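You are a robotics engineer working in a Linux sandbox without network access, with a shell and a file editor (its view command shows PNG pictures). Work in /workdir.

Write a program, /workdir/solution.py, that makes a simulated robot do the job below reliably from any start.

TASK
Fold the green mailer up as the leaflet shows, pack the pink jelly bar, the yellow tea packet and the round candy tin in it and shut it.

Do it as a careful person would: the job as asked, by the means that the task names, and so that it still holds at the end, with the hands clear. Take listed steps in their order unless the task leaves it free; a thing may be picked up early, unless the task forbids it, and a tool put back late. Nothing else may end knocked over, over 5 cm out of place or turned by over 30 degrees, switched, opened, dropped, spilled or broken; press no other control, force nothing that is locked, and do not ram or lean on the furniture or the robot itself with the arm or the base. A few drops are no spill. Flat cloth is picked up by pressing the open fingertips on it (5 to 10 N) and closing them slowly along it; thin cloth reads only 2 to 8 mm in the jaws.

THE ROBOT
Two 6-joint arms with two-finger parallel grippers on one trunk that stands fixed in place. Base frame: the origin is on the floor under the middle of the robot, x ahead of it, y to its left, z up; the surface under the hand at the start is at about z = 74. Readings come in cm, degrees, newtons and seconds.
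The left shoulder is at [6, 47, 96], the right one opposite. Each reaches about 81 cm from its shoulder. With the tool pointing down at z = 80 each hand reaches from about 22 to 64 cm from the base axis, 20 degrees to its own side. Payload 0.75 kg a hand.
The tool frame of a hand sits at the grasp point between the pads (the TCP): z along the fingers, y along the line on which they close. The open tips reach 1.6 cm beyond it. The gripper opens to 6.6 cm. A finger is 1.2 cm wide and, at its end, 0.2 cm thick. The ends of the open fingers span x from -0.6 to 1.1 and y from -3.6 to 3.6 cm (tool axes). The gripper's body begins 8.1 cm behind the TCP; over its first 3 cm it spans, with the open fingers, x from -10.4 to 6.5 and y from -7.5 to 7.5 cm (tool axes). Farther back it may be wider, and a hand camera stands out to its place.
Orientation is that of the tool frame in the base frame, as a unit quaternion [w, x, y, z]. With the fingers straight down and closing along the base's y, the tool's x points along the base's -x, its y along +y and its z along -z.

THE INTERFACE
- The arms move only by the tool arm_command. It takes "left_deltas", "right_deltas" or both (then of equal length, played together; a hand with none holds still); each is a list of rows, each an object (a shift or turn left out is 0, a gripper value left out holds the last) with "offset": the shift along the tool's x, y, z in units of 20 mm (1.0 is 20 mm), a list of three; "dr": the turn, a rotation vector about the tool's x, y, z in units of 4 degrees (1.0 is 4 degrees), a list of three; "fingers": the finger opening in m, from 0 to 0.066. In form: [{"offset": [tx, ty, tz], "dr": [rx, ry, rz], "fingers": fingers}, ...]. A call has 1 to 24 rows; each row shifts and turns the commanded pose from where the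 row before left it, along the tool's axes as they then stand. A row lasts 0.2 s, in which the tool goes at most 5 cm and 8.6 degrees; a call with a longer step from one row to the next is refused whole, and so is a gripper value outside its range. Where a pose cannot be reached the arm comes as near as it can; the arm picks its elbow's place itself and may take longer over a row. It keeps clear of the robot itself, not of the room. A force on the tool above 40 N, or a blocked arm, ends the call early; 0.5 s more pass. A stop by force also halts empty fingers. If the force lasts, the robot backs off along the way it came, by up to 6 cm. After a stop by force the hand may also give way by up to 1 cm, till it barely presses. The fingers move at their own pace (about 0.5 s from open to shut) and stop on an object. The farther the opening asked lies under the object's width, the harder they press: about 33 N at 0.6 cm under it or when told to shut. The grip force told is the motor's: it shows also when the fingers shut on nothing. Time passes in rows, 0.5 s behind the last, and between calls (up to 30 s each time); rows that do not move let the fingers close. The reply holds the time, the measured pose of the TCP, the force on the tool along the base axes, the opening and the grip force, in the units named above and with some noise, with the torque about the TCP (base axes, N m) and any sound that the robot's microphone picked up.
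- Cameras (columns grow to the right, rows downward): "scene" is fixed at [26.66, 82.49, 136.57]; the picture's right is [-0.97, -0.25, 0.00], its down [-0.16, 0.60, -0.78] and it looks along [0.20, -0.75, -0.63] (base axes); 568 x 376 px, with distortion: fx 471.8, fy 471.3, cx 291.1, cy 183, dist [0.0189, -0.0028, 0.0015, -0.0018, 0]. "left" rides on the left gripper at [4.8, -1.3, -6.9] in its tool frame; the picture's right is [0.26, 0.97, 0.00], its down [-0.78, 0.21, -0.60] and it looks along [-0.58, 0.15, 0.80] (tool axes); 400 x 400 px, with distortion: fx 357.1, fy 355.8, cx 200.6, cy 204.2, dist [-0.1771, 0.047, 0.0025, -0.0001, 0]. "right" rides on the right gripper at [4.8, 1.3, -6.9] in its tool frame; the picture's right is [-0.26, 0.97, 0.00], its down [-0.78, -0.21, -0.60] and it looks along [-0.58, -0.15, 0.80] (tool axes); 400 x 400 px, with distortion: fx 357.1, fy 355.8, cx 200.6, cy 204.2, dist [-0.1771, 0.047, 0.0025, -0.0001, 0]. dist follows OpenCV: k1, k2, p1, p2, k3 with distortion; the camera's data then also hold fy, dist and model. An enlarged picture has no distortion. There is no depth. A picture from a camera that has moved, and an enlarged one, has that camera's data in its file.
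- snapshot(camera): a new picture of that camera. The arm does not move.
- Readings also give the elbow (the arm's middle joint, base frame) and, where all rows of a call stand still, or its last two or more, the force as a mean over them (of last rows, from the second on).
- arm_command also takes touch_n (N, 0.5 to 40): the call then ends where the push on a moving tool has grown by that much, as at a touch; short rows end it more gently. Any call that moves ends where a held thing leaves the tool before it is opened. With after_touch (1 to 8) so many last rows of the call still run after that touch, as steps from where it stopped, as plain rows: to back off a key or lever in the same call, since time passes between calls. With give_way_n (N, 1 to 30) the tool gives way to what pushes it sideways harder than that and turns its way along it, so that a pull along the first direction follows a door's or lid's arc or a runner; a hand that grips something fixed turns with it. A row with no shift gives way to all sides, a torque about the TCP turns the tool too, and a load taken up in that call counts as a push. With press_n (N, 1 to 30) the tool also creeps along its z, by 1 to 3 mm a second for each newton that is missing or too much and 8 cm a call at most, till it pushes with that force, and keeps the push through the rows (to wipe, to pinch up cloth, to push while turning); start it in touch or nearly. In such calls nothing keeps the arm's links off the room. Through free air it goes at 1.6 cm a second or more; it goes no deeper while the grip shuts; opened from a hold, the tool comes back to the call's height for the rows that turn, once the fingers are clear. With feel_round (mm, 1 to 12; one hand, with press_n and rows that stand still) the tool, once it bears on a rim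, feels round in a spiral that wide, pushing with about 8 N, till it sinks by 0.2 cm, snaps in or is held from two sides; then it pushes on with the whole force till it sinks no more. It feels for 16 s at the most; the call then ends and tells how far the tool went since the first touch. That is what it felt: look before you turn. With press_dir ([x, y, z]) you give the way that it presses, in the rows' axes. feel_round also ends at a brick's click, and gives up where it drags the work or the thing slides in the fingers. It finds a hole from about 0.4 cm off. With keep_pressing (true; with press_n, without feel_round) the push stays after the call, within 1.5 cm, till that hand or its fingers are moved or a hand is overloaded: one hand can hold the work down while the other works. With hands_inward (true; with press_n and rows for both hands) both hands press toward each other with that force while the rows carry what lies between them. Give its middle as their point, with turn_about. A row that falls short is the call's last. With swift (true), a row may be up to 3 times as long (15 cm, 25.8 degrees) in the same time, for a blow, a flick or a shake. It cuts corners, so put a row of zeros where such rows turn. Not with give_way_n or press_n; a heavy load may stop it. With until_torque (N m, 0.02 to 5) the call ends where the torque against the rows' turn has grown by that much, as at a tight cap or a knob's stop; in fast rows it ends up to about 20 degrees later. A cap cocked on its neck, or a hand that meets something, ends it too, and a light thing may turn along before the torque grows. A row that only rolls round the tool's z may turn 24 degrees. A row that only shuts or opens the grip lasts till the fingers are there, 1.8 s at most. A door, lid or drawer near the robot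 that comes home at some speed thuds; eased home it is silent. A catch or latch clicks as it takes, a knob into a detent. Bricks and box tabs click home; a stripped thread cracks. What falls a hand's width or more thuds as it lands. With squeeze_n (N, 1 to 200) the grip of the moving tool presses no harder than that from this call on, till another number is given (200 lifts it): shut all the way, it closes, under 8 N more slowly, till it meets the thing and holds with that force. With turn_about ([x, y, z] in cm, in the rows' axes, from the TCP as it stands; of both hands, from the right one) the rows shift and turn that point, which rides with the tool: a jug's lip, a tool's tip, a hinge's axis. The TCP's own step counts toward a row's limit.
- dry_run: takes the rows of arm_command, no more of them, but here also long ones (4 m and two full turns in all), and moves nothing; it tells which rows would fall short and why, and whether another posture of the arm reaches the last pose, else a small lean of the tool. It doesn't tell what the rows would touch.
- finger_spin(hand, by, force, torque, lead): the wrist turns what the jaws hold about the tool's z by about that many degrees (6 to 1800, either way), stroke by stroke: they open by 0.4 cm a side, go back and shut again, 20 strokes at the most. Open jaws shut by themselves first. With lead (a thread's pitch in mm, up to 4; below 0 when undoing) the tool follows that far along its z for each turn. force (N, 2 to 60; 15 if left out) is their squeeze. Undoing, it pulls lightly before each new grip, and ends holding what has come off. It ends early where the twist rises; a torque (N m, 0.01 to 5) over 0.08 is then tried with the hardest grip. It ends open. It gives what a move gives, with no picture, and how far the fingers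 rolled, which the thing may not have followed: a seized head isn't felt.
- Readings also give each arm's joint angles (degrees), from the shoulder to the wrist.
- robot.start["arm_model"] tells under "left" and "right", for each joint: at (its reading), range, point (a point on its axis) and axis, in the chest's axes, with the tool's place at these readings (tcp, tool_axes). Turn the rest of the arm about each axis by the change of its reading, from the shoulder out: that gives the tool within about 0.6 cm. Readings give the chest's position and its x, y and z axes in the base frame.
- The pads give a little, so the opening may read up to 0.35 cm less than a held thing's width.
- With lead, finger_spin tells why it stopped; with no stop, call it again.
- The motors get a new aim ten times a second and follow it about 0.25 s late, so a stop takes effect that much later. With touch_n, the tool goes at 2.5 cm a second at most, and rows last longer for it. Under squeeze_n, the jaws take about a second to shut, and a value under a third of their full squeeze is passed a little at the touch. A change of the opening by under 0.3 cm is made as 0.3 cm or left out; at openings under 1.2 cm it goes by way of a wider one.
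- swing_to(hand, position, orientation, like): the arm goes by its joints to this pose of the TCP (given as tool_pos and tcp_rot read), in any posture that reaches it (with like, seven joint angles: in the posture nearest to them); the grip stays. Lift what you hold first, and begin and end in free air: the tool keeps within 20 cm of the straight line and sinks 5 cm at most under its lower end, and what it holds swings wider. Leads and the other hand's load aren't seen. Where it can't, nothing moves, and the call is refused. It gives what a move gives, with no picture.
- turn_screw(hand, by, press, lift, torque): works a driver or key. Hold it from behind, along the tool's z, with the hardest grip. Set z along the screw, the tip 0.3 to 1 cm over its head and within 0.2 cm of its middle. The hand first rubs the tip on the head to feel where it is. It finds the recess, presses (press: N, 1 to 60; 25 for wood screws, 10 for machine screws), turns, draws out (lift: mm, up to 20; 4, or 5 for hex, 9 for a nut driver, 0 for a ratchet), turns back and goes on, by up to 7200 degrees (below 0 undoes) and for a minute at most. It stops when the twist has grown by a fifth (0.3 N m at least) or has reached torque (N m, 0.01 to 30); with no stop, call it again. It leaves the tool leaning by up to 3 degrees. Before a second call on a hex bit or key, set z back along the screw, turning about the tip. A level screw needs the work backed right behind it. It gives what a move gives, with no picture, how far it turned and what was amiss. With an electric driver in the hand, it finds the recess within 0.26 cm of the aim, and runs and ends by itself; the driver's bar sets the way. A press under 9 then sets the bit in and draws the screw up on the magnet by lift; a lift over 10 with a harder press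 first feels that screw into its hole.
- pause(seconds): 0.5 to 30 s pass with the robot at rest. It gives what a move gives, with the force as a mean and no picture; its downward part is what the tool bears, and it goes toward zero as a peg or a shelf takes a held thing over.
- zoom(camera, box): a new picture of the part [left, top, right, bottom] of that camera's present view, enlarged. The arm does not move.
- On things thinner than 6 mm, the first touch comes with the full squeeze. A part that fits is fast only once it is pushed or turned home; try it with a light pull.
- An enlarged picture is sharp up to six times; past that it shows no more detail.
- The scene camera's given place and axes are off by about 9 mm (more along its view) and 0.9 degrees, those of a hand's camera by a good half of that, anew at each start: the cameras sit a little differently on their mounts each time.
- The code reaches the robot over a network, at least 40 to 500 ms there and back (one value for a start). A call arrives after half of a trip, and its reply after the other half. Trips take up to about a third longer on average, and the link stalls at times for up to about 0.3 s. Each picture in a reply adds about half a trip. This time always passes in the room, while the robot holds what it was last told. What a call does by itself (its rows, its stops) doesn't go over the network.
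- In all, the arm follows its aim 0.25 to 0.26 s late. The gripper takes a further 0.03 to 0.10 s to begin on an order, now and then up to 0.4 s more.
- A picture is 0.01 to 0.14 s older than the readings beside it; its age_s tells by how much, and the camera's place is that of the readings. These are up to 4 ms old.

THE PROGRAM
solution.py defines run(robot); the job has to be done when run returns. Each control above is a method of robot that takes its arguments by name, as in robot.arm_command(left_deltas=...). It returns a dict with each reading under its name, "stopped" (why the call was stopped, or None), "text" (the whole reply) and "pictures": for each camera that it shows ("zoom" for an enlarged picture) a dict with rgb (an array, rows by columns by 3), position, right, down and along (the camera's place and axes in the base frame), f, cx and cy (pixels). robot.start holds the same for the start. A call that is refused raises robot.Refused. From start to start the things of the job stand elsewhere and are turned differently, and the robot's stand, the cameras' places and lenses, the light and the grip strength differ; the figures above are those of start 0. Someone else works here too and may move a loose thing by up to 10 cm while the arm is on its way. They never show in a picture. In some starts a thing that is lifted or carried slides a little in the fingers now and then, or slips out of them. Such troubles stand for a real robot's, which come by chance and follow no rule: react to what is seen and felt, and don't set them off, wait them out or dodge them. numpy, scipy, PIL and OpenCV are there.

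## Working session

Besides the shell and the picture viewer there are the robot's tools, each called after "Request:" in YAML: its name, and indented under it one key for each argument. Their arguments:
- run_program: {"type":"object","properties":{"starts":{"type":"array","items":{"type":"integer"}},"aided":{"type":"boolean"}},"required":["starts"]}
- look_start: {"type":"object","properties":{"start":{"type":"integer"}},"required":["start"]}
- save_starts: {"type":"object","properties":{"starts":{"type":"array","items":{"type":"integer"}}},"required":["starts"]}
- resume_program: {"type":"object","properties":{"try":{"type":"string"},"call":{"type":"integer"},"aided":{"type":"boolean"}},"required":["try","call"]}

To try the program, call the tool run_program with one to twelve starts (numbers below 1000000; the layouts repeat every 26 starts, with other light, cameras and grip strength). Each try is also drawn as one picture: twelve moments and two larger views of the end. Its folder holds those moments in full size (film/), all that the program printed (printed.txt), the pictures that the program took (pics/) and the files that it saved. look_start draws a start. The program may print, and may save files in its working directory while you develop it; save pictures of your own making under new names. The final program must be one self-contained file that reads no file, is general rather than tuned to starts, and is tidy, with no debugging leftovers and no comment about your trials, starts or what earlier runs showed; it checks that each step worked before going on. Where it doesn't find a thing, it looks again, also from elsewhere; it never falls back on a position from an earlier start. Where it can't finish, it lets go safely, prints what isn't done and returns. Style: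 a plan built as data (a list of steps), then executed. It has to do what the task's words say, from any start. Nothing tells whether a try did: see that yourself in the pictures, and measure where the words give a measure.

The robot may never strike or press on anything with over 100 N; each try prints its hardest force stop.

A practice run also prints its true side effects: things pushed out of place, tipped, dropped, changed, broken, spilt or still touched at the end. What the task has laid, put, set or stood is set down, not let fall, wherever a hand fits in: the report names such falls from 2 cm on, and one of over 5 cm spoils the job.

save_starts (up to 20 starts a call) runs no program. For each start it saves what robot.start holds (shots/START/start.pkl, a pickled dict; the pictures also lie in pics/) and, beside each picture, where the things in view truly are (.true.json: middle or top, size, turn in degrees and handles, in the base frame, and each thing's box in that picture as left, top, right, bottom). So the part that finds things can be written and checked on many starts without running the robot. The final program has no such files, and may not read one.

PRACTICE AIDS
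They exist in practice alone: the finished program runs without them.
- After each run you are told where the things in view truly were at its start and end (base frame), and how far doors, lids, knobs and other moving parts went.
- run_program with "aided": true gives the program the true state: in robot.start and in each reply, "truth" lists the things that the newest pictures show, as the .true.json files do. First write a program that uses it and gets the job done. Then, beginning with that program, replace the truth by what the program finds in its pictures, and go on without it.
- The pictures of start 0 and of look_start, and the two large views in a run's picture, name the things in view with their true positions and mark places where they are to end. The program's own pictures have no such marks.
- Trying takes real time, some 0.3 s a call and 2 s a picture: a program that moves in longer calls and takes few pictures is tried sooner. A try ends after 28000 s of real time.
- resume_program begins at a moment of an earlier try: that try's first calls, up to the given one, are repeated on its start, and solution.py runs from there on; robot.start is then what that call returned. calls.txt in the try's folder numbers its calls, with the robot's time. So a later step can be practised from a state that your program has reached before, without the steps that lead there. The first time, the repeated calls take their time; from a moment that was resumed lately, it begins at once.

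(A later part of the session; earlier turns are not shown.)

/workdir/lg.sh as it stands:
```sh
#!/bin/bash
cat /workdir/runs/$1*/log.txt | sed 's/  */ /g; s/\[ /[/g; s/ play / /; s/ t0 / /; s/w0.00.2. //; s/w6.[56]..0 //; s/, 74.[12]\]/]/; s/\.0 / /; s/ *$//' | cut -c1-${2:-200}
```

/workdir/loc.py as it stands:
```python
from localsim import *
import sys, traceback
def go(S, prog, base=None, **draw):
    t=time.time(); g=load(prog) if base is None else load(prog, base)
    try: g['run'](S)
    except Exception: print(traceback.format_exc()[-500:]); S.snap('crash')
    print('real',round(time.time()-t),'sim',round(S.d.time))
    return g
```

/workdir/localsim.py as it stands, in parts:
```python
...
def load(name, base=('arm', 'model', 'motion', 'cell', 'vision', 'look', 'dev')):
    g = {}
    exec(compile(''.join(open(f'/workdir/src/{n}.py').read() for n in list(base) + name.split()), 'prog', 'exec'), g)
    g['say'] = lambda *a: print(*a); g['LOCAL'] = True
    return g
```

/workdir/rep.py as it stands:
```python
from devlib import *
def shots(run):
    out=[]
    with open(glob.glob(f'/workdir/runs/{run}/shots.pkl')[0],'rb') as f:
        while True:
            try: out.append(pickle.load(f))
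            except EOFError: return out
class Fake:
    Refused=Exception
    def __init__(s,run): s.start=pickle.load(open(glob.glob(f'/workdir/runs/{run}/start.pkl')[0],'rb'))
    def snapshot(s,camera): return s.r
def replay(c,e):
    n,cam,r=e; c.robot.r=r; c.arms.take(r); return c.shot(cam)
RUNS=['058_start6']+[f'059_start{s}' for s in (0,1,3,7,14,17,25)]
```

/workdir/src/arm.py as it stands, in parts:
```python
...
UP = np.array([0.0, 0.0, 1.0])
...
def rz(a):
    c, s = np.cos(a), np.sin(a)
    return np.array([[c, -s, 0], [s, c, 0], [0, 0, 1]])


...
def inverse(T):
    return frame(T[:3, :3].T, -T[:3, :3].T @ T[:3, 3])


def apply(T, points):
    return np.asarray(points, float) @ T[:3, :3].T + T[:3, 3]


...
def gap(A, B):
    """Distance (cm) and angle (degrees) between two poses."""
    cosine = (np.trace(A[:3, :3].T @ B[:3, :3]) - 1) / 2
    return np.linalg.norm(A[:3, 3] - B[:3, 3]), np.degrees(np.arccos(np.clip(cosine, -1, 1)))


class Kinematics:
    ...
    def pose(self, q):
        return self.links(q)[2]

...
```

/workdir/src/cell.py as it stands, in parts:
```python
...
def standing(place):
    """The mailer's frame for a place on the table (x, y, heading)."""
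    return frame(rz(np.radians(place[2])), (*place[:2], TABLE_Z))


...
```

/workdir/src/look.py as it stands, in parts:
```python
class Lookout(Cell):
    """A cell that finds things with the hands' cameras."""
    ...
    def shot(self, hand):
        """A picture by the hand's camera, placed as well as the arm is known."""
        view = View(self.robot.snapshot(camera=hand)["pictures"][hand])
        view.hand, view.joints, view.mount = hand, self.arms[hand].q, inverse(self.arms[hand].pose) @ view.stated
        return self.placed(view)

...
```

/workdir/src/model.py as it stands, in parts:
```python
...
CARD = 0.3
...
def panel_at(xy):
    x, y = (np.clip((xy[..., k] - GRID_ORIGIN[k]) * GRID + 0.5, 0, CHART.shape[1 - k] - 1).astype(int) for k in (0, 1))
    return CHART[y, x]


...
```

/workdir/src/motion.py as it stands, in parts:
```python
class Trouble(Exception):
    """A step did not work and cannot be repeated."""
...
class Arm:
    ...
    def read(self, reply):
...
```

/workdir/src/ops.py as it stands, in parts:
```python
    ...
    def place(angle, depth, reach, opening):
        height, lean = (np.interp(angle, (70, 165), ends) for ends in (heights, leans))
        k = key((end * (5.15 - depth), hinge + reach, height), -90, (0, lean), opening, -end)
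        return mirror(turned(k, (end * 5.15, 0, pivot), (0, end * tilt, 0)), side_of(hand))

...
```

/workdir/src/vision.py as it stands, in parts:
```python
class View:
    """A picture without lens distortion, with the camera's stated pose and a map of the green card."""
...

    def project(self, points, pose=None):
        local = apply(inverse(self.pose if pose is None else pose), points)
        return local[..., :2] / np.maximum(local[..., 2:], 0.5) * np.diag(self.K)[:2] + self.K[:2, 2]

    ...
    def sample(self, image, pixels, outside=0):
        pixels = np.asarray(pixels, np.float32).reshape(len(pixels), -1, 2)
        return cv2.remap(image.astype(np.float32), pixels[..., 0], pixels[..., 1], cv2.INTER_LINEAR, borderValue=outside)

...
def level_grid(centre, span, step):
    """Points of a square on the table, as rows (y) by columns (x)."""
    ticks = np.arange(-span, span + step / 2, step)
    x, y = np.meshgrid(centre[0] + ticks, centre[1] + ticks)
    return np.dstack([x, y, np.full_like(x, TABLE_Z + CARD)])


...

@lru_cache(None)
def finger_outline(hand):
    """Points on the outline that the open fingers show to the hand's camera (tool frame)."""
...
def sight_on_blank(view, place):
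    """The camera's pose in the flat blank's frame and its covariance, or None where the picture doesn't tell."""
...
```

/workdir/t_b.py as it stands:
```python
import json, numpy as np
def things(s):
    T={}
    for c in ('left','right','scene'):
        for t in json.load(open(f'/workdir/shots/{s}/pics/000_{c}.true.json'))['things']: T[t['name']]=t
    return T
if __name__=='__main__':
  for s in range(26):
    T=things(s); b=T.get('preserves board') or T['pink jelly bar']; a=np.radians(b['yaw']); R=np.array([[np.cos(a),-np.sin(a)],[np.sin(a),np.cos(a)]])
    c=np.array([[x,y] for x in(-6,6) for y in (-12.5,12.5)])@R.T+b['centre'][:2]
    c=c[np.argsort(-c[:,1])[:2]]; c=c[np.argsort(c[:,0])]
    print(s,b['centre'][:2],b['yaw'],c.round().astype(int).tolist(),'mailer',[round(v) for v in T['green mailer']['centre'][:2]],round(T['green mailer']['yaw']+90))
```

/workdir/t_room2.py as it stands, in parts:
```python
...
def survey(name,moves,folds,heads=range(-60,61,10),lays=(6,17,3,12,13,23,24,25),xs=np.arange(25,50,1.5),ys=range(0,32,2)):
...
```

View /workdir/v/a.png

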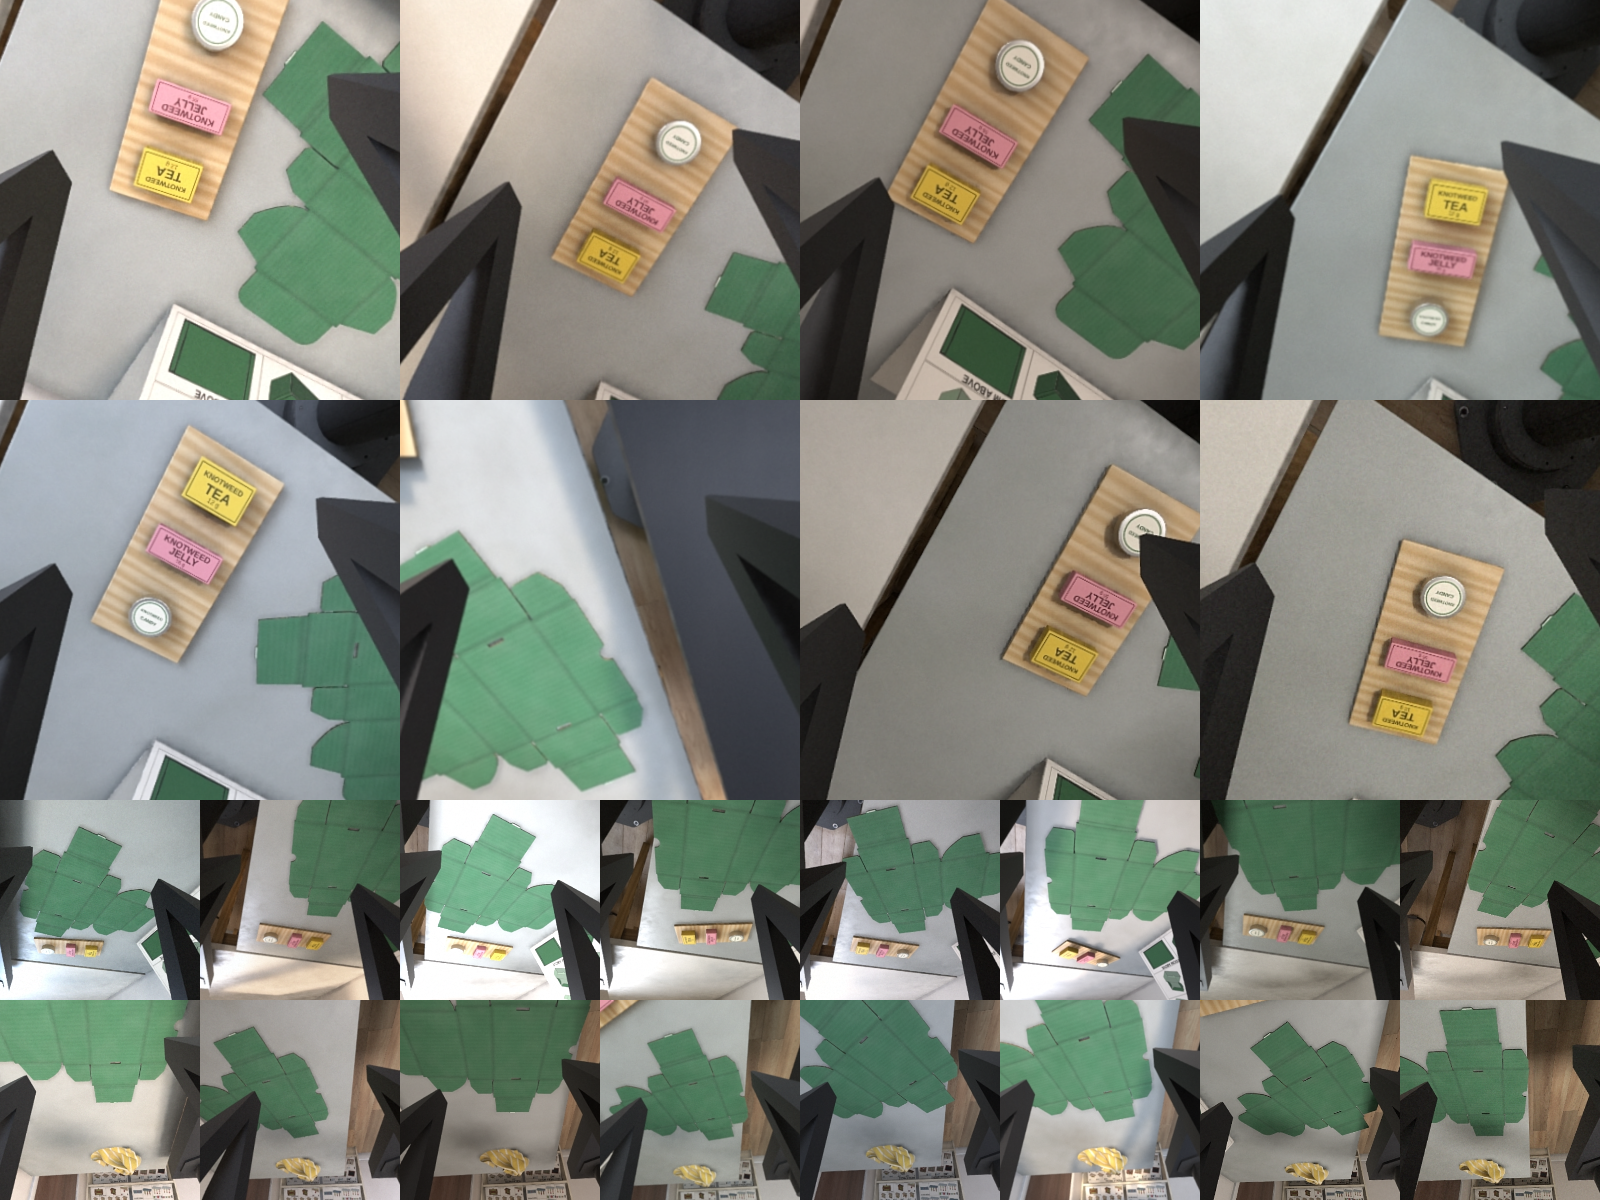

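```bash
cd /workdir; python - <<'E'
import re
p='src/vision.py'; s=open(p).read()
s=s.replace('''    def project(self, points, pose=None):''','''    def tint(self):
        """Each pixel's colour without its brightness and without the cast that the grey table has."""
        rgb = cv2.GaussianBlur(self.rgb.astype(np.float32), (0, 0), 0.7) + 1
        grey = ~(self.hidden | self.dark | self.green) & (rgb.min(axis=2) > 0.72 * rgb.max(axis=2)) & (rgb.max(axis=2) < 245)
        rgb /= np.median(rgb[grey], axis=0) if grey.sum() > 2000 else 1
        return rgb / rgb.max(axis=2, keepdims=True)

    def project(self, points, pose=None):''')
s=s.replace('''@lru_cache(None)
def finger_outline''','''def survey(views, box, step=0.5):
    """From views of the table round the flat blank: the table's near edge, the leaflet's foot and the board's pose."""
    grid = level_grid((40, 0), 48, step)
    x, y = grid[..., 0], grid[..., 1]
    blank = cv2.dilate((panel_at(apply(inverse(box), grid)[..., :2]) >= 0).astype(np.uint8), np.ones((7, 7))) > 0
    warm, green = np.zeros((2, *x.shape), np.float32)
    for view in views:
        r, g, b = view.tint().transpose(2, 0, 1)
        seen = ~(view.hidden | view.dark)
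        ahead = (grid - view.pose[:3, 3]) @ view.pose[:3, 2] > 10
        warm += ahead * view.sample(seen * np.where(r - np.minimum(g, b) > 0.18, 1, -1), view.project(grid + 0.3 * UP))
        green += ahead * view.sample(seen & view.green, view.project(grid))
    warm = np.clip(warm / 2, -1, 1)
    beside = np.abs(y - box[1, 3]) < 16
    table_x = x[0, np.argmax(np.cumsum(np.sum(warm * beside * ~blank * (x < box[0, 3]), axis=0) + 1e-3))] + step / 2
    drawn = cv2.erode(((green > 0.9) & ~blank).astype(np.uint8), np.ones((3, 3))) > 0
    reach = x[blank].max() - 1.5
    leaflet_x = max(np.min(x[drawn & (x > reach - 6) & (np.abs(y - 12) < 30)], initial=75) - 3, reach)
    local, found = level_grid((0, 0), 17, step), []
    for heading in range(0, 180, 3):
        outside = (np.abs(local @ rz(np.radians(heading)))[..., :2] - [6, 12.5]).max(axis=2)
        shape = np.where(outside < 0, 1, -1.5 * (outside < 2)).astype(np.float32)
        _, score, _, corner = cv2.minMaxLoc(cv2.filter2D(warm * (x > table_x), -1, shape) * (x > table_x + 5))
        found.append((score * step ** 2, x[corner[::-1]], y[corner[::-1]], heading))
    if max(found)[0] < 250:
        raise Trouble("the board is not seen")
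    return table_x, leaflet_x, standing(max(found)[1:])


@lru_cache(None)
def finger_outline''')
open(p,'w').write(s)
E
cat > t_s2.py <<'E'
from rep import *
from t_b import things
import time
cal=pickle.load(open('cal.pkl','rb')); ims=[]; a=[];b=[]
for run in RUNS:
    c=Lookout(Fake(run)); S=shots(run); c.errors,c.fingers,c.box=cal[run]
    V=[replay(c,e) for e in S if e[1]!='scene'][:22]
    sc=View(c.robot.start['pictures']['scene']); s=sight_on_blank(sc,c.place())
    if s: print(np.round(gap(sc.pose,c.box@s[0]),1),end=' '); sc.pose=c.box@s[0]
    T=things(int(run[9:])); b=T.get('preserves board') or T['pink jelly bar']
    for vs in (V,V+[sc]):
        t=time.time()
        try: tx,lx,B=survey(vs,c.box); print(run[9:],tx,lx,B[:2,3]-b['centre'][:2],round((np.degrees(np.arctan2(B[1,0],B[0,0]))-b['yaw']+90)%180-90),round(time.time()-t,1),end=' | ')
        except Trouble as e: print(e,end=' | ')
    print()
E
python t_s2.py
```

```text
[0.6 0.9] 6 -7.75 60.5 [0.2 1. ] -3 1.2 | 6 -7.75 60.5 [0.2 1. ] -3 1.2 | 
[0.4 0.2] 0 26.25 71.0 [0.3 1.3] 0 1.1 | 0 26.25 71.0 [0.3 0.8] 0 1.1 | 
[0.9 1.5] 1 -7.75 60.0 [0.5 1. ] -3 1.1 | 1 -7.75 60.0 [0.  0.5] -3 1.1 | 
[1.5 1.1] 3 26.25 66.5 [-0.3  0.7] 2 1.0 | 3 26.25 66.0 [-0.3  0.7] 2 1.1 | 
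[2.2 1.4] 7 26.25 67.5 [-0.1  0.3] 3 1.0 | 7 -7.75 67.5 [-0.1  0.3] 3 1.1 | 
[2.7 1.3] 14 -5.25 64.0 [1.5 0.1] -2 1.1 | 14 -7.75 63.5 [1.5 0.1] -2 1.2 | 
[1.7 0.7] 17 21.25 62.5 [0.1 0.2] -2 1.1 | 17 21.25 61.5 [0.1 0.2] -2 1.2 | 
[1.9 0.8] 25 31.25 72.0 [-0.5  0.1] -1 1.1 | 25 31.25 72.0 [-0.5  0.1] -1 1.2 | 
```

```bash
cd /workdir; python - <<'E'
p='src/vision.py'; s=open(p).read()
a=s.index('def survey('); b=s.index('@lru_cache(None)\ndef finger_outline')
s=s[:a]+'''def top_view(views, maps, grid):
    """The sum of one map a view over a grid of points, where the robot doesn't hide them."""
    total = np.zeros(grid.shape[:2], np.float32)
    for view, values in zip(views, maps):
        rays = grid - view.pose[:3, 3]
        free = (rays @ view.pose[:3, 2] > 10) & (grid[..., 0] + rays[..., 0] * 9.5 / rays[..., 2] > 17.5) & (grid[..., 0] > 15)
        total += free * view.sample(values * ~(view.hidden | view.dark), view.project(grid))
    return total


def survey(views, box, step=0.5):
    """From views of the table round the flat blank: the table's near edge, the leaflet's foot and the board's pose."""
    grid = level_grid((40, 0), 48, step) - CARD * UP
    x, y = grid[..., 0], grid[..., 1]
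    blank = cv2.dilate((panel_at(apply(inverse(box), grid)[..., :2]) >= 0).astype(np.uint8), np.ones((7, 7))) > 0
    warm = [np.where(tint[..., 0] - tint[..., 1:].min(axis=2) > 0.18, 0.5, -0.5) for tint in map(View.tint, views)]
    floor = np.clip(top_view(views, warm, grid), -1, 1) * ~blank * (np.abs(y - box[1, 3]) < 16) * (x < box[0, 3])
    table_x = x[0, np.argmax(np.cumsum(floor.sum(axis=0) + 1e-3))] + step / 2
    drawn = (top_view(views, [view.green for view in views], grid) > 0.9) & ~blank & (np.abs(y - 12) < 30)
    far = x[blank].max() - 1.5
    leaflet_x = np.min(x[(cv2.erode(drawn.astype(np.uint8), np.ones((3, 3))) > 0) & (x > far - 6)], initial=75) - 3
    wood = np.clip(top_view(views, warm, grid + UP), -1, 1) * (x > table_x)
    local, found = level_grid((0, 0), 17, step), []
    for heading in range(0, 180, 3):
        outside = (np.abs(local @ rz(np.radians(heading)))[..., :2] - [6, 12.5]).max(axis=2)
        shape = np.where(outside < 0, 1, -1.5 * (outside < 2)).astype(np.float32)
        _, score, _, corner = cv2.minMaxLoc(cv2.filter2D(wood, -1, shape) * (x > table_x + 5))
        found.append((score * step ** 2, x[corner[::-1]], y[corner[::-1]], heading))
    if max(found)[0] < 250:
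        raise Trouble("the board is not seen")
    return table_x, max(leaflet_x, far), standing(max(found)[1:])


'''+s[b:]
open(p,'w').write(s)
E
python t_s2.py
```

```text
[0.6 0.9] 6 16.75 61.0 [0.7 1.5] 0 1.4 | 6 16.75 61.0 [0.2 1.5] 0 1.5 | 
[0.4 0.2] 0 26.25 71.0 [-0.2  1.8] 0 1.3 | 0 26.25 71.0 [-0.2  1.3] 0 1.3 | 
[0.9 1.5] 1 21.25 60.0 [0.  1.5] -3 1.3 | 1 20.75 60.0 [0.  1.5] -3 1.3 | 
[1.5 1.1] 3 26.25 67.0 [-0.3  1.2] 2 1.3 | 3 26.25 66.0 [-0.3  1.2] 2 1.3 | 
[2.2 1.4] 7 25.75 67.5 [-0.1  1.3] 3 1.3 | 7 25.75 67.5 [-0.1  1.3] 3 1.4 | 
[2.7 1.3] 14 21.25 64.5 [1.  1.1] -2 1.3 | 14 21.25 64.0 [1.5 1.1] 1 1.4 | 
[1.7 0.7] 17 21.25 63.0 [-0.4  0.7] -2 1.4 | 17 21.25 62.0 [-0.4  0.7] -2 1.4 | 
[1.9 0.8] 25 31.25 72.0 [-0.5  0.6] -1 1.3 | 25 31.25 72.0 [-0.5  0.6] -1 1.4 | 
```

```bash
cd /workdir; python - <<'E'
p='src/vision.py'; s=open(p).read()
s=s.replace("grid = level_grid((40, 0), 48, step) - CARD * UP","grid = level_grid((40, 0), 48, step)")
s=s.replace('''    warm = [np.where(tint[..., 0] - tint[..., 1:].min(axis=2) > 0.18, 0.5, -0.5) for tint in map(View.tint, views)]
    floor = np.clip(top_view(views, warm, grid), -1, 1) * ~blank''','''    warm = [np.where(tint[..., 0] - tint[..., 1:].min(axis=2) > 0.18, 0.5, -0.5) for tint in map(View.tint, views)]
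    warm = np.clip(top_view(views, warm, grid), -1, 1)
    floor = warm * ~blank''')
s=s.replace('''    wood = np.clip(top_view(views, warm, grid + UP), -1, 1) * (x > table_x)
''','').replace("cv2.filter2D(wood, -1","cv2.filter2D(warm * (x > table_x), -1").replace("initial=75) - 3","initial=75) - 3.5")
open(p,'w').write(s)
E
python t_s2.py; cat t_room2.py | head -50; sed -n 174,235p localsim.py | cut -c1-260
```

```text
[0.6 0.9] 6 16.75 60.0 [0.2 0.5] 0 1.1 | 6 16.75 60.0 [0.2 0.5] 0 1.1 | 
[0.4 0.2] 0 26.25 71.0 [0.3 0.3] 0 1.1 | 0 26.25 71.0 [0.3 0.3] 0 1.2 | 
[0.9 1.5] 1 21.25 59.5 [0.5 1. ] -3 1.1 | 1 21.25 59.5 [0.5 0.5] -3 1.4 | 
[1.5 1.1] 3 26.25 66.0 [-0.3  0.2] 2 1.3 | 3 26.25 65.5 [0.2 0.2] 2 1.5 | 
[2.2 1.4] 7 25.75 67.0 [-0.1  0.3] 0 1.4 | 7 25.75 67.0 [-0.1  0.3] 0 1.5 | 
[2.7 1.3] 14 21.75 63.5 [ 1.5 -0.4] -2 1.4 | 14 21.75 63.5 [ 1.5 -0.4] -2 1.4 | 
[1.7 0.7] 17 21.25 62.0 [ 0.1 -0.3] -2 1.4 | 17 21.25 61.0 [ 0.1 -0.3] -2 1.4 | 
[1.9 0.8] 25 31.25 71.5 [ 0.  -0.4] -1 1.3 | 25 31.25 71.5 [ 0.  -0.4] -1 1.4 | 
from loc import *
from t_b import things
S=Sim(6,pose=(38,19,5)); g=load('ops'); globals().update(g)
c=Lab(S,6)
for h in HANDS: c.arms[h].offset[:]=0
LAY={}
for lay in range(26):
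    t=things(lay); m=t['green mailer']; b=t.get('preserves board') or t['pink jelly bar']
    B=standing((*m['centre'][:2],m['yaw']+90)); x=apply(B,np.vstack(list(CARD_POINTS.values())))[:,0]
    LAY[lay]=(frame(rz(np.radians(b['yaw'])),(*b['centre'][:2],74)),x.min(),max(59,x.max()))
def survey(name,moves,folds,heads=range(-60,61,10),lays=(6,17,3,12,13,23,24,25),xs=np.arange(25,50,1.5),ys=range(0,32,2)):
    c.folds=folds
    places=np.array(list(product(xs,ys,heads)),float)
    c.board,c.table_x,c.leaflet_x=frame(p=(0,-200,74)),0,70
    places=places[c.room(moves,places)>-2.5]
    out=[]
    for lay in lays:
        c.board,c.table_x,c.leaflet_x=LAY[lay]
        if not len(places): break
        r=c.room(moves,places); k=np.argmax(r); d=c.room(moves,places[k][None],True)
        out.append(f"{lay}: {r[k]:.1f} {places[k].astype(int).tolist()} {[n for n,v in d.items() if v[0]<r[k]+.7] if r[k]<1.5 else ''}".replace("'",'').replace(' ',''))
    print(name,' | '.join(out))
if __name__=='__main__':
    for lay,(B,tx,lx) in LAY.items():
        P=apply(B,cuboid((-6,6),(-12.5,12.5),[0])); P=P[np.argsort(-P[:,1])[:2],:2]
        print(lay,P.round().astype(int).tolist(),round(tx),end='; ')
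    print()
    L={'front':89,'back':89,'left front ear':90,'left back ear':90,'left outer':90,'left top':90,'left inner':90}
    survey('R ears',pinch('left',front_grip('left',5.5,46,88))+fold_back_ear('right',88)+fold_front_ear('right',88),L)
    L.update({'right front ear':80,'right back ear':80})
    H=front_grip('left',0,0,90)
    survey('L rock right',pinch('left',H)+rock('left',H,-1),L)
    L['right outer']=17
    survey('R strip sweep',roll_strip('right')[:2],L)
    survey('R strip roll',roll_strip('right'),L)
        return F

    def force(self, h): return self.filt[h]

    def truth(self):
        F = self.body('floor'); yaw = np.degrees(np.arctan2(F[1, 0], F[0, 0])); f = self.folds()
        out = [{'name': 'green mailer', 'centre': np.round(apply(F, [0, 0, .15]), 2).tolist(), 'yaw': round(yaw - 90, 1), 'tilt': int(np.degrees(np.arccos(min(F[2, 2], 1))))}]
        for n in NAMES[1:]:
            out.append({'name': 'green mailer ' + TRUTHNAME[n], 'now': f[n], 'pivot': apply(self.body(n), [*PANELS[n][1], .15]).tolist()})
        for n in list(ITEMS) + ['preserves board']:
            T = self.body(n); out.append({'name': n, 'centre': T[:3, 3].round(2).tolist(), 'yaw': np.degrees(np.arctan2(T[1, 0], T[0, 0])), 'size': ITEMS.get(n, (12, 25, .9))})
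        return out

    def reply(self, stopped=None, text=''):
        r = {'time': round(self.d.time, 1), 'stopped': stopped, 'pictures': {}, 'truth': self.truth()}
        for i, h in enumerate(HANDS):
            K = self.kin[h]; q = self.d.qpos[self.jq[h]] - self.offsets[h]; T = K.pose(q)
            r.update({h + '_tool_pos': T[:3, 3].tolist(), h + '_tcp_rot': quat(T[:3, :3]), h + '_joint angles': np.insert(np.degrees(q) * K.sense, 2, 0).tolist(),
                      h + '_gripper_width': round(max(self.width(h), 0), 2), h + '_force': self.force(h).tolist(), h + '_gripper_force': max(-self.d.actuator_force[12 + i] / 2, 0)})
        r['text'] = text + ' '.join('sound: a click' for _ in self.clicks); self.clicks = []
        r['touch'] = ' '.join(f'{a}|{b}:{f:.0f}' if f >= 1 else f'{a}|{b}' for (a, b), f in sorted(self.touch.items()) if f > (0.05 if a[1] == '.' else 0.6) and 'preserves board' not in (a, b) or (f > .05 and a[1] == '.') or (f > .05 and (a in NAMES or b in NA
        return r

    def blocked(self, h, T, w):
        q = self.kin[h].solve(T)
        if q is None: print(h, 'beyond reach'); return True
        if np.abs(q[[3, 5]]).max() > np.radians(175) or q[4] > np.radians(125) or q[1] > np.radians(70): print(h, 'joint limit', np.degrees(q)); return True
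        for n, hull in enumerate(hand_hulls(h, w)):
            p = apply(T, hull); p = (p[:, None] + (p[None] - p[:, None]) * np.linspace(0, 1, 9)[:, None, None, None]).reshape(-1, 3)
            if ((p[:, 0] < 17.8) & (p[:, 2] < 83.8)).any(): print(h, 'keep-out', n, p[p[:, 2] < 83.8][:, 0].min()); return True
        return False

    def arm_command(self, left_deltas=None, right_deltas=None, squeeze_n=None, **kw):
        rows = {h: r for h, r in (('left', left_deltas), ('right', right_deltas)) if r}
        assert all(1 <= len(r) <= 24 for r in rows.values()) and len({len(r) for r in rows.values()}) == 1
        self.advance(0.16)
        for h in rows:
            if squeeze_n: self.squeeze[h] = squeeze_n
        text = ''
        for k in range(len(next(iter(rows.values())))):
            path = {}; still = True
            for h in rows:
                r = rows[h][k]; o = np.array(r.get('offset', [0, 0, 0])) * 2.; dr = np.array(r.get('dr', [0, 0, 0])) * 4.
                if np.linalg.norm(o) > 5.01 or np.linalg.norm(dr) > (24.01 if np.abs(dr[:2]).max() < 1e-6 and not o.any() else 8.61) or not 0 <= r.get('fingers', 0) <= .066: raise Refused('step')
                T = self.aim[h] @ frame(rot(np.radians(dr)), o); w = r.get('fingers', self.wgoal[h] / 100) * 100
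                if self.blocked(h, T, w): text = f'{h} hand out of reach: row {k + 1}'; break
                still &= not (o.any() or dr.any()) and w != self.wgoal[h]
                self.aim[h] = T; self.wgoal[h] = w; path[h] = self.kin[h].solve(T)
            if text: break
            self.advance(0.8 if still else 0.2, path)
            if max(np.linalg.norm(self.force(h)) for h in rows) > 48 and k > 0:
                for h in rows: self.goal[h] = self.d.qpos[self.jq[h]] - self.offsets[h]; self.aim[h] = self.kin[h].pose(self.goal[h])
                self.advance(0.5); return self.reply('force above 40 N')
        self.advance(0.66)
        return self.reply(None, text)

    def swing_to(self, hand, position, orientation, like=None):
        w, x, y, z = orientation; T = frame(Rotation.from_quat([x, y, z, w]).as_matrix(), position)
        if self.blocked(hand, T, self.wgoal[hand]): raise Refused('swing')
        q = self.kin[hand].solve(T); self.aim[hand] = T
        self.advance(max(1.0, np.abs(q - self.goal[hand]).max() * 1.2), {hand: q}); self.advance(0.8)
        return self.reply()
```

```bash
cd /workdir; ./lg.sh 039 170 | tail -22; echo; ./lg.sh 042 170 | head -42
```

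```text
38 80.4 run r [-2.2 -4.76 3.14] w3.57/2 [-24 -16 6] [35.8, 19.8] -71 fw=132
39 81.7 run r [-1.55 -4.78 2.73] w3.63/4 [-23 -13 14] [35.9, 19.8] -70 fw=142 lfe=-13 rfe=-13
40 82.6 STOP a hand fell short r [-1.46 -4.8 2.56] w3.63/4 [-15 -5 19] [35.9, 19.8] -70 fw=145 lfe=-20 rfe=-20
68.2, 0.0, 35.8, 27.3, 50.5, -64.6]
right_elbow: [22.2, -21.71, 101.59]
right hand out of reach, approached as far as the arm can: row 1 (row 1: joint 2 at its end (1 is at the shoulder); short by 0.5 cm and 0 degrees)
right joints allow a turn about the tool's z of: [240.0, -110.0]
chest position: [-0.05, -0.03, 96.0]
chest axes: [[1.0, 0.0, 0.0005], [0.0, 1.0, 0.0003], [-0.0005, -0.0003, 1.0]]

50 102.8 park r [-28.87 -38.9 24.17] [10 4 2] [38.2, 20.8] -66 fw=92 lfe=-33 rfe=-33
52 108 to l [-5.57 3.08 7.46] w4.51/0 [-3 6 3] [38.2, 20.8] -66.0 fw=92 lfe=-33 rfe=-33
53 111.3 l [-5. 2.9 2.82] w0.19/34 [0 3 3] [38.4, 20.7] -66 fw=92 lfe=-32 rfe=-33
54 114.3 dragged l [-5.05 2.88 2.81] w0.19/33 [-3 5 3] [32.4, 16.8] -75 fw=92 lfe=-32 rfe=-33
55 116.6 l [-5.64 2.9 7.12] w4.47/0 [-1 1 -10] [32.4, 16.8] -75 fw=92 lfe=-32 rfe=-33
56 120.9 park l [0.72 35.97 20.27] [5 0 1] [32.4, 16.8] -75 fw=92 lfe=-32 rfe=-33
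57 126 to r [-5.16 -4.55 7.27] w4.49/0 [-11 -10 0] [32.4, 16.8] -75.0 fw=92 lfe=-32 rfe=-33
58 129.3 r [-4.73 -4.63 2.74] w0.19/33 [10 9 1] [32.6, 16.8] -75 fw=97 lfe=-32 rfe=-29
59 133.8 to l [17.12 13.97 1.62] [-2 1 2] [32.7, 16.8] -75 fw=97 lfe=-32 rfe=-29
60 135.5 r [-4. -5.25 7.3 ] w0.19/33 [-18 -15 3] [33.2, 16.6, 78.3] -74 t10 bw=1 fw=97 lfe=-32 rfe=-29
61 137.9 l [16.79 4.96 0.35] [-8 7 6] [33.4, 16.5, 78.4] -76 t8 bw=1 fw=99 llw=3 rfe=-25
62 139.4 r [-4.48 -4.91 2.74] w0.19/33 [13 6 9] [33.2, 16.5, 75.0] -76 t9 bw=1 fw=107 llw=2 rfe=-25 row=2
63 141.7 r [-5.34 -4.5 6.66] w4.47/0 [7 7 -7] [33.3, 16.5, 75.1] -76 t8 bw=1 fw=92 llw=2 rfe=-25 row=1
64 146.8 to r [-1.02 -2.4 2.74] [-6 -6 2] [33.3, 16.5, 75.1] -76 t8 bw=1 fw=92 lfe=-32 llw=2 rfe=-25 row=1
65 149.3 r [-1.3 -2.76 0.53] [10 9 13] [33.3, 16.0] -78 bw=12 fw=85 lfe=-32 llw=14 l=3 rfe=-25
66 151.7 l [13.13 5.05 8.12] w6.59/1 [10 -5 -13] [33.3, 16.0] -78 bw=46 fw=85 lfe=-32 llw=17 l=6 rfe=-25
67 153.8 l [5.73 4.96 11.74] w6.59/1 [9 -4 -11] [33.2, 16.0] -78 bw=88 fw=85 llw=10 l=6 rfe=-25
68 156.9 l [14.76 14.96 6.75] [10 -2 -11] [33.2, 16.0] -78 bw=38 fw=85 lfe=-32 llw=10 rfe=-25
69 158.8 r [-1.27 -2.59 2.07] [13 12 -10] [33.2, 16.0] -78 bw=38 fw=85 lfe=-32 llw=10 rfe=-25
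70 163.8 to r [-5.2 -4.64 7.02] w4.47/0 [4 4 1] [33.2, 16.0] -78 bw=38 fw=85 llw=10 rfe=-25
71 167.2 r [-4.76 -4.53 2.72] w0.19/32 [4 4 1] [33.5, 16.0] -77 t1 bw=35 fw=97 lfe=-32 llw=10 rfe=-25
72 170.1 dragged r [-4.79 -4.47 2.82] w0.19/34 [-2 -5 1] [35.2, 18.0, 74.3] -100 t1 bw=35 fw=96 rfe=-25
73 172.4 r [-5.33 -4.56 6.82] w4.45/0 [4 12 -8] [35.3, 17.9] -100 fw=92 lfe=-32 llw=10 rfe=-25
74 175.2 to r [0.29 -15.06 3.06] [0 3 1] [35.3, 17.9] -100 lfe=-32 llw=10 rfe=-25
75 177.9 r [0.18 -15.59 0.81] [0 2 15] [35.2, 17.8] -100 lfe=-32 llw=10 rfe=-25
76 180.8 to l [16.93 14.96 4.49] [-5 -1 3] [35.2, 17.8] -100 fw=92 llw=10 rfe=-25
77 183.3 l [15. 3.78 7.9 ] [16 -1 -9] [35.2, 17.8, 74.5] -100 t2 bw=43 llw=11 rfe=-25 riw=1
78 186.8 l [-0.79 3.91 11.07] w6.59/1 [11 1 -9] [35.2, 17.8] -100 fw=92 lfe=-32 llw=10 l=5 rfe=-25 riw=1
79 188.1 l [-4.22 3.89 8.56] w6.59/1 [6 0 6] [35.2, 17.8] -100 fw=92 lfe=-32 llw=10 l=8 rfe=-25 riw=1
80 189 l [-5.06 3.87 7.44] [8 -1 6] [35.2, 17.8] -100.0 fw=92 lfe=-32 llw=10 l=15 rbe=-3 rfe=-25 riw=1
81 192.5 l [10.48 15.05 11.69] [-13 -4 3] [35.2, 17.8] -100 llw=10 l=2 rfe=-25
82 194.4 r [-0.01 -15.69 2.27] [6 11 -12] [35.2, 17.8] -100 llw=10 l=2 rfe=-25
```

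```bash
cd /workdir; ./lg.sh 028 170 | tail -14; echo; ./lg.sh 040 170 | head -14;  ./lg.sh 038 170 | head -3; cat src/x_14.py | head -20
```

```text
29 61.9 r [-10.75 -6.14 1.08] [-11 0 -8] [34.9, 19.9] -77 fw=7
30 63.3 r [-10.63 -6.31 1.83] w6.59/1 [-22 -13 0] [34.9, 19.8] -76 fw=14
31 65.3 r [-8.63 -6.15 4.59] [-22 -14 7] [34.9, 19.9] -76 fw=52
32 67 r [-10.91 -6.4 4.8 ] [16 18 -6] [34.9, 19.8] -76.0 fw=23
33 68.9 l [3. -4.3 2.33] [8 -8 -10] [35.0, 19.8] -76 fw=23
34 71.4 to l [3.63 3.21 2.4 ] [-1 0 -6] [35.0, 19.8] -76 fw=23
35 73.9 l [3.77 3.12 0.4 ] [2 -4 20] [35.0, 19.8] -76 fw=23
36 76.2 to r [-11.75 -4.87 1.63] [-2 -2 2] [35.0, 19.9] -76 fw=23
37 78.7 r [-6.22 -4.65 4.01] w5.10/2 [-20 -16 5] [35.2, 19.8, 74.3] -75 t2 bw=2 fw=72
38 80.2 r [-2.28 -4.49 2.9 ] w3.61/4 [-26 -22 11] [35.4, 19.8] -74 fw=137 lfe=-4 rfe=-3
39 81.3 r [-1.91 -3.91 2.81] w3.61/4 [-25 -19 14] [35.4, 19.9] -74 fw=142 lfe=-14 rfe=-14
40 82.4 r [-1.65 -3.87 2.62] w3.65/5 [-26 -22 17] [35.5, 19.9] -74 fw=146 lfe=-25 rfe=-25
41 84.3 r [-6.58 -5.14 7.34] w3.51/0 [18 18 -7] [35.5, 19.9] -74 fw=79 lfe=-10 rfe=-10
42 86.2 l [3.67 3.13 2.55] [9 -7 -10] [35.5, 19.9] -73 fw=79 lfe=-10 rfe=-10

40 85 run l [-1.36 4.32 3.69] [1 -2 4] [36.8, 19.5] -69.0 fw=143 lfe=-15 rfe=-15
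41 86.3 run l [-0.47 4.47 3.13] [-10 5 11] [37.3, 19.6] -70 fw=146 lfe=-19 rfe=-19
42 87.5 run l [-0.27 4.57 2.84] [-16 7 23] [37.3, 19.6] -70 fw=149 lfe=-26 rfe=-26
43 88.5 run l [0.02 4.29 2.54] [-19 8 30] [37.3, 19.6] -70 fw=154 lfe=-37 rfe=-37
44 89.6 run l [0.2 4.4 1.96] [-17 5 30] [37.3, 19.6] -70 fw=160 lfe=-58 rfe=-58
45 91.2 run l [0.33 3.9 2.12] w0.00/0 [-3 0 14] [37.5, 19.6] -70 fw=158 lfe=-62 rfe=-62
46 92.3 run l [0.31 3.88 2.12] w0.00/0 [-1 4 24] [37.5, 19.6] -70 fw=158 lfe=-65 rfe=-66
47 94.7 run l [-4.57 4.5 10.21] w0.00/0 [8 -9 -5] [37.5, 19.7] -70 fw=153 lfe=-51 rfe=-51
48 96.5 run r [-5.13 -4.59 9.06] w3.51/0 [23 18 -5] [38.2, 20.8] -66 fw=92 lfe=-33 rfe=-33
99 242 r [5.55 -6.59 2.74] w0.21/33 [11 12 -9] [41.8, 9.1] -100.0 bw=82 fw=79 lbe=78 llw=10 rfe=-6
100 247.7 to l [-0.66 21.92 2.25] [-10 -2 2] [41.8, 9.0] -100 bw=83 fw=78 low=19 lwt=1 rfe=-6
101 250.4 l [-0.86 9.15 9.38] [0 1 -7] [41.9, 8.8] -100 bw=83 lbe=88 lfe=87 liw=6 llw=10 low=82 lwt=7 rbe=1
def run(robot):
    c = Lab(robot, 6, ('037_start6', 98)); c.look()
    if LOCAL:
        c.park('left'); B = back_grip('right', 64)
        c.play([to('right', drawn_back(B, 8, 4.5)), along('right', [moved(B, opening=4.5), moved(B, opening=2), B, B, B], rest=True)])
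    c.play([along('right', [back_grip('right', 82)])]); c.look()
    m = roll_strip('left')[:3]; m[2][1].pop(); c.play(m)
    def astride(y, z, outer_z, outer_y=8.6):
        lean = np.degrees(np.arctan2(z - outer_z, outer_y - y))
        return key((-0.6, y, z), -172 + 0.5 * lean, (-4, lean), np.hypot(z - outer_z, outer_y - y), 1)
    for k in [(4.8, 6.4, 5.0), (5.4, 5.9, 4.8), (5.5, 5.4, 4.6), (5.7, 4.9, 4.3), (6.0, 4.4, 4.1), (6.4, 4.0, 3.8), (6.9, 3.6, 3.5), (7.4, 3.0, 3.0), (7.7, 2.3, 2.3)]:
        c.follow('left', [astride(*k)], step=0.6)
    c.follow('left', [astride(6.2, 2.3, 2.3, 9.8), astride(6.2, 8, 8, 9.8)], step=2)
    if not LOCAL: c.zoom()
```

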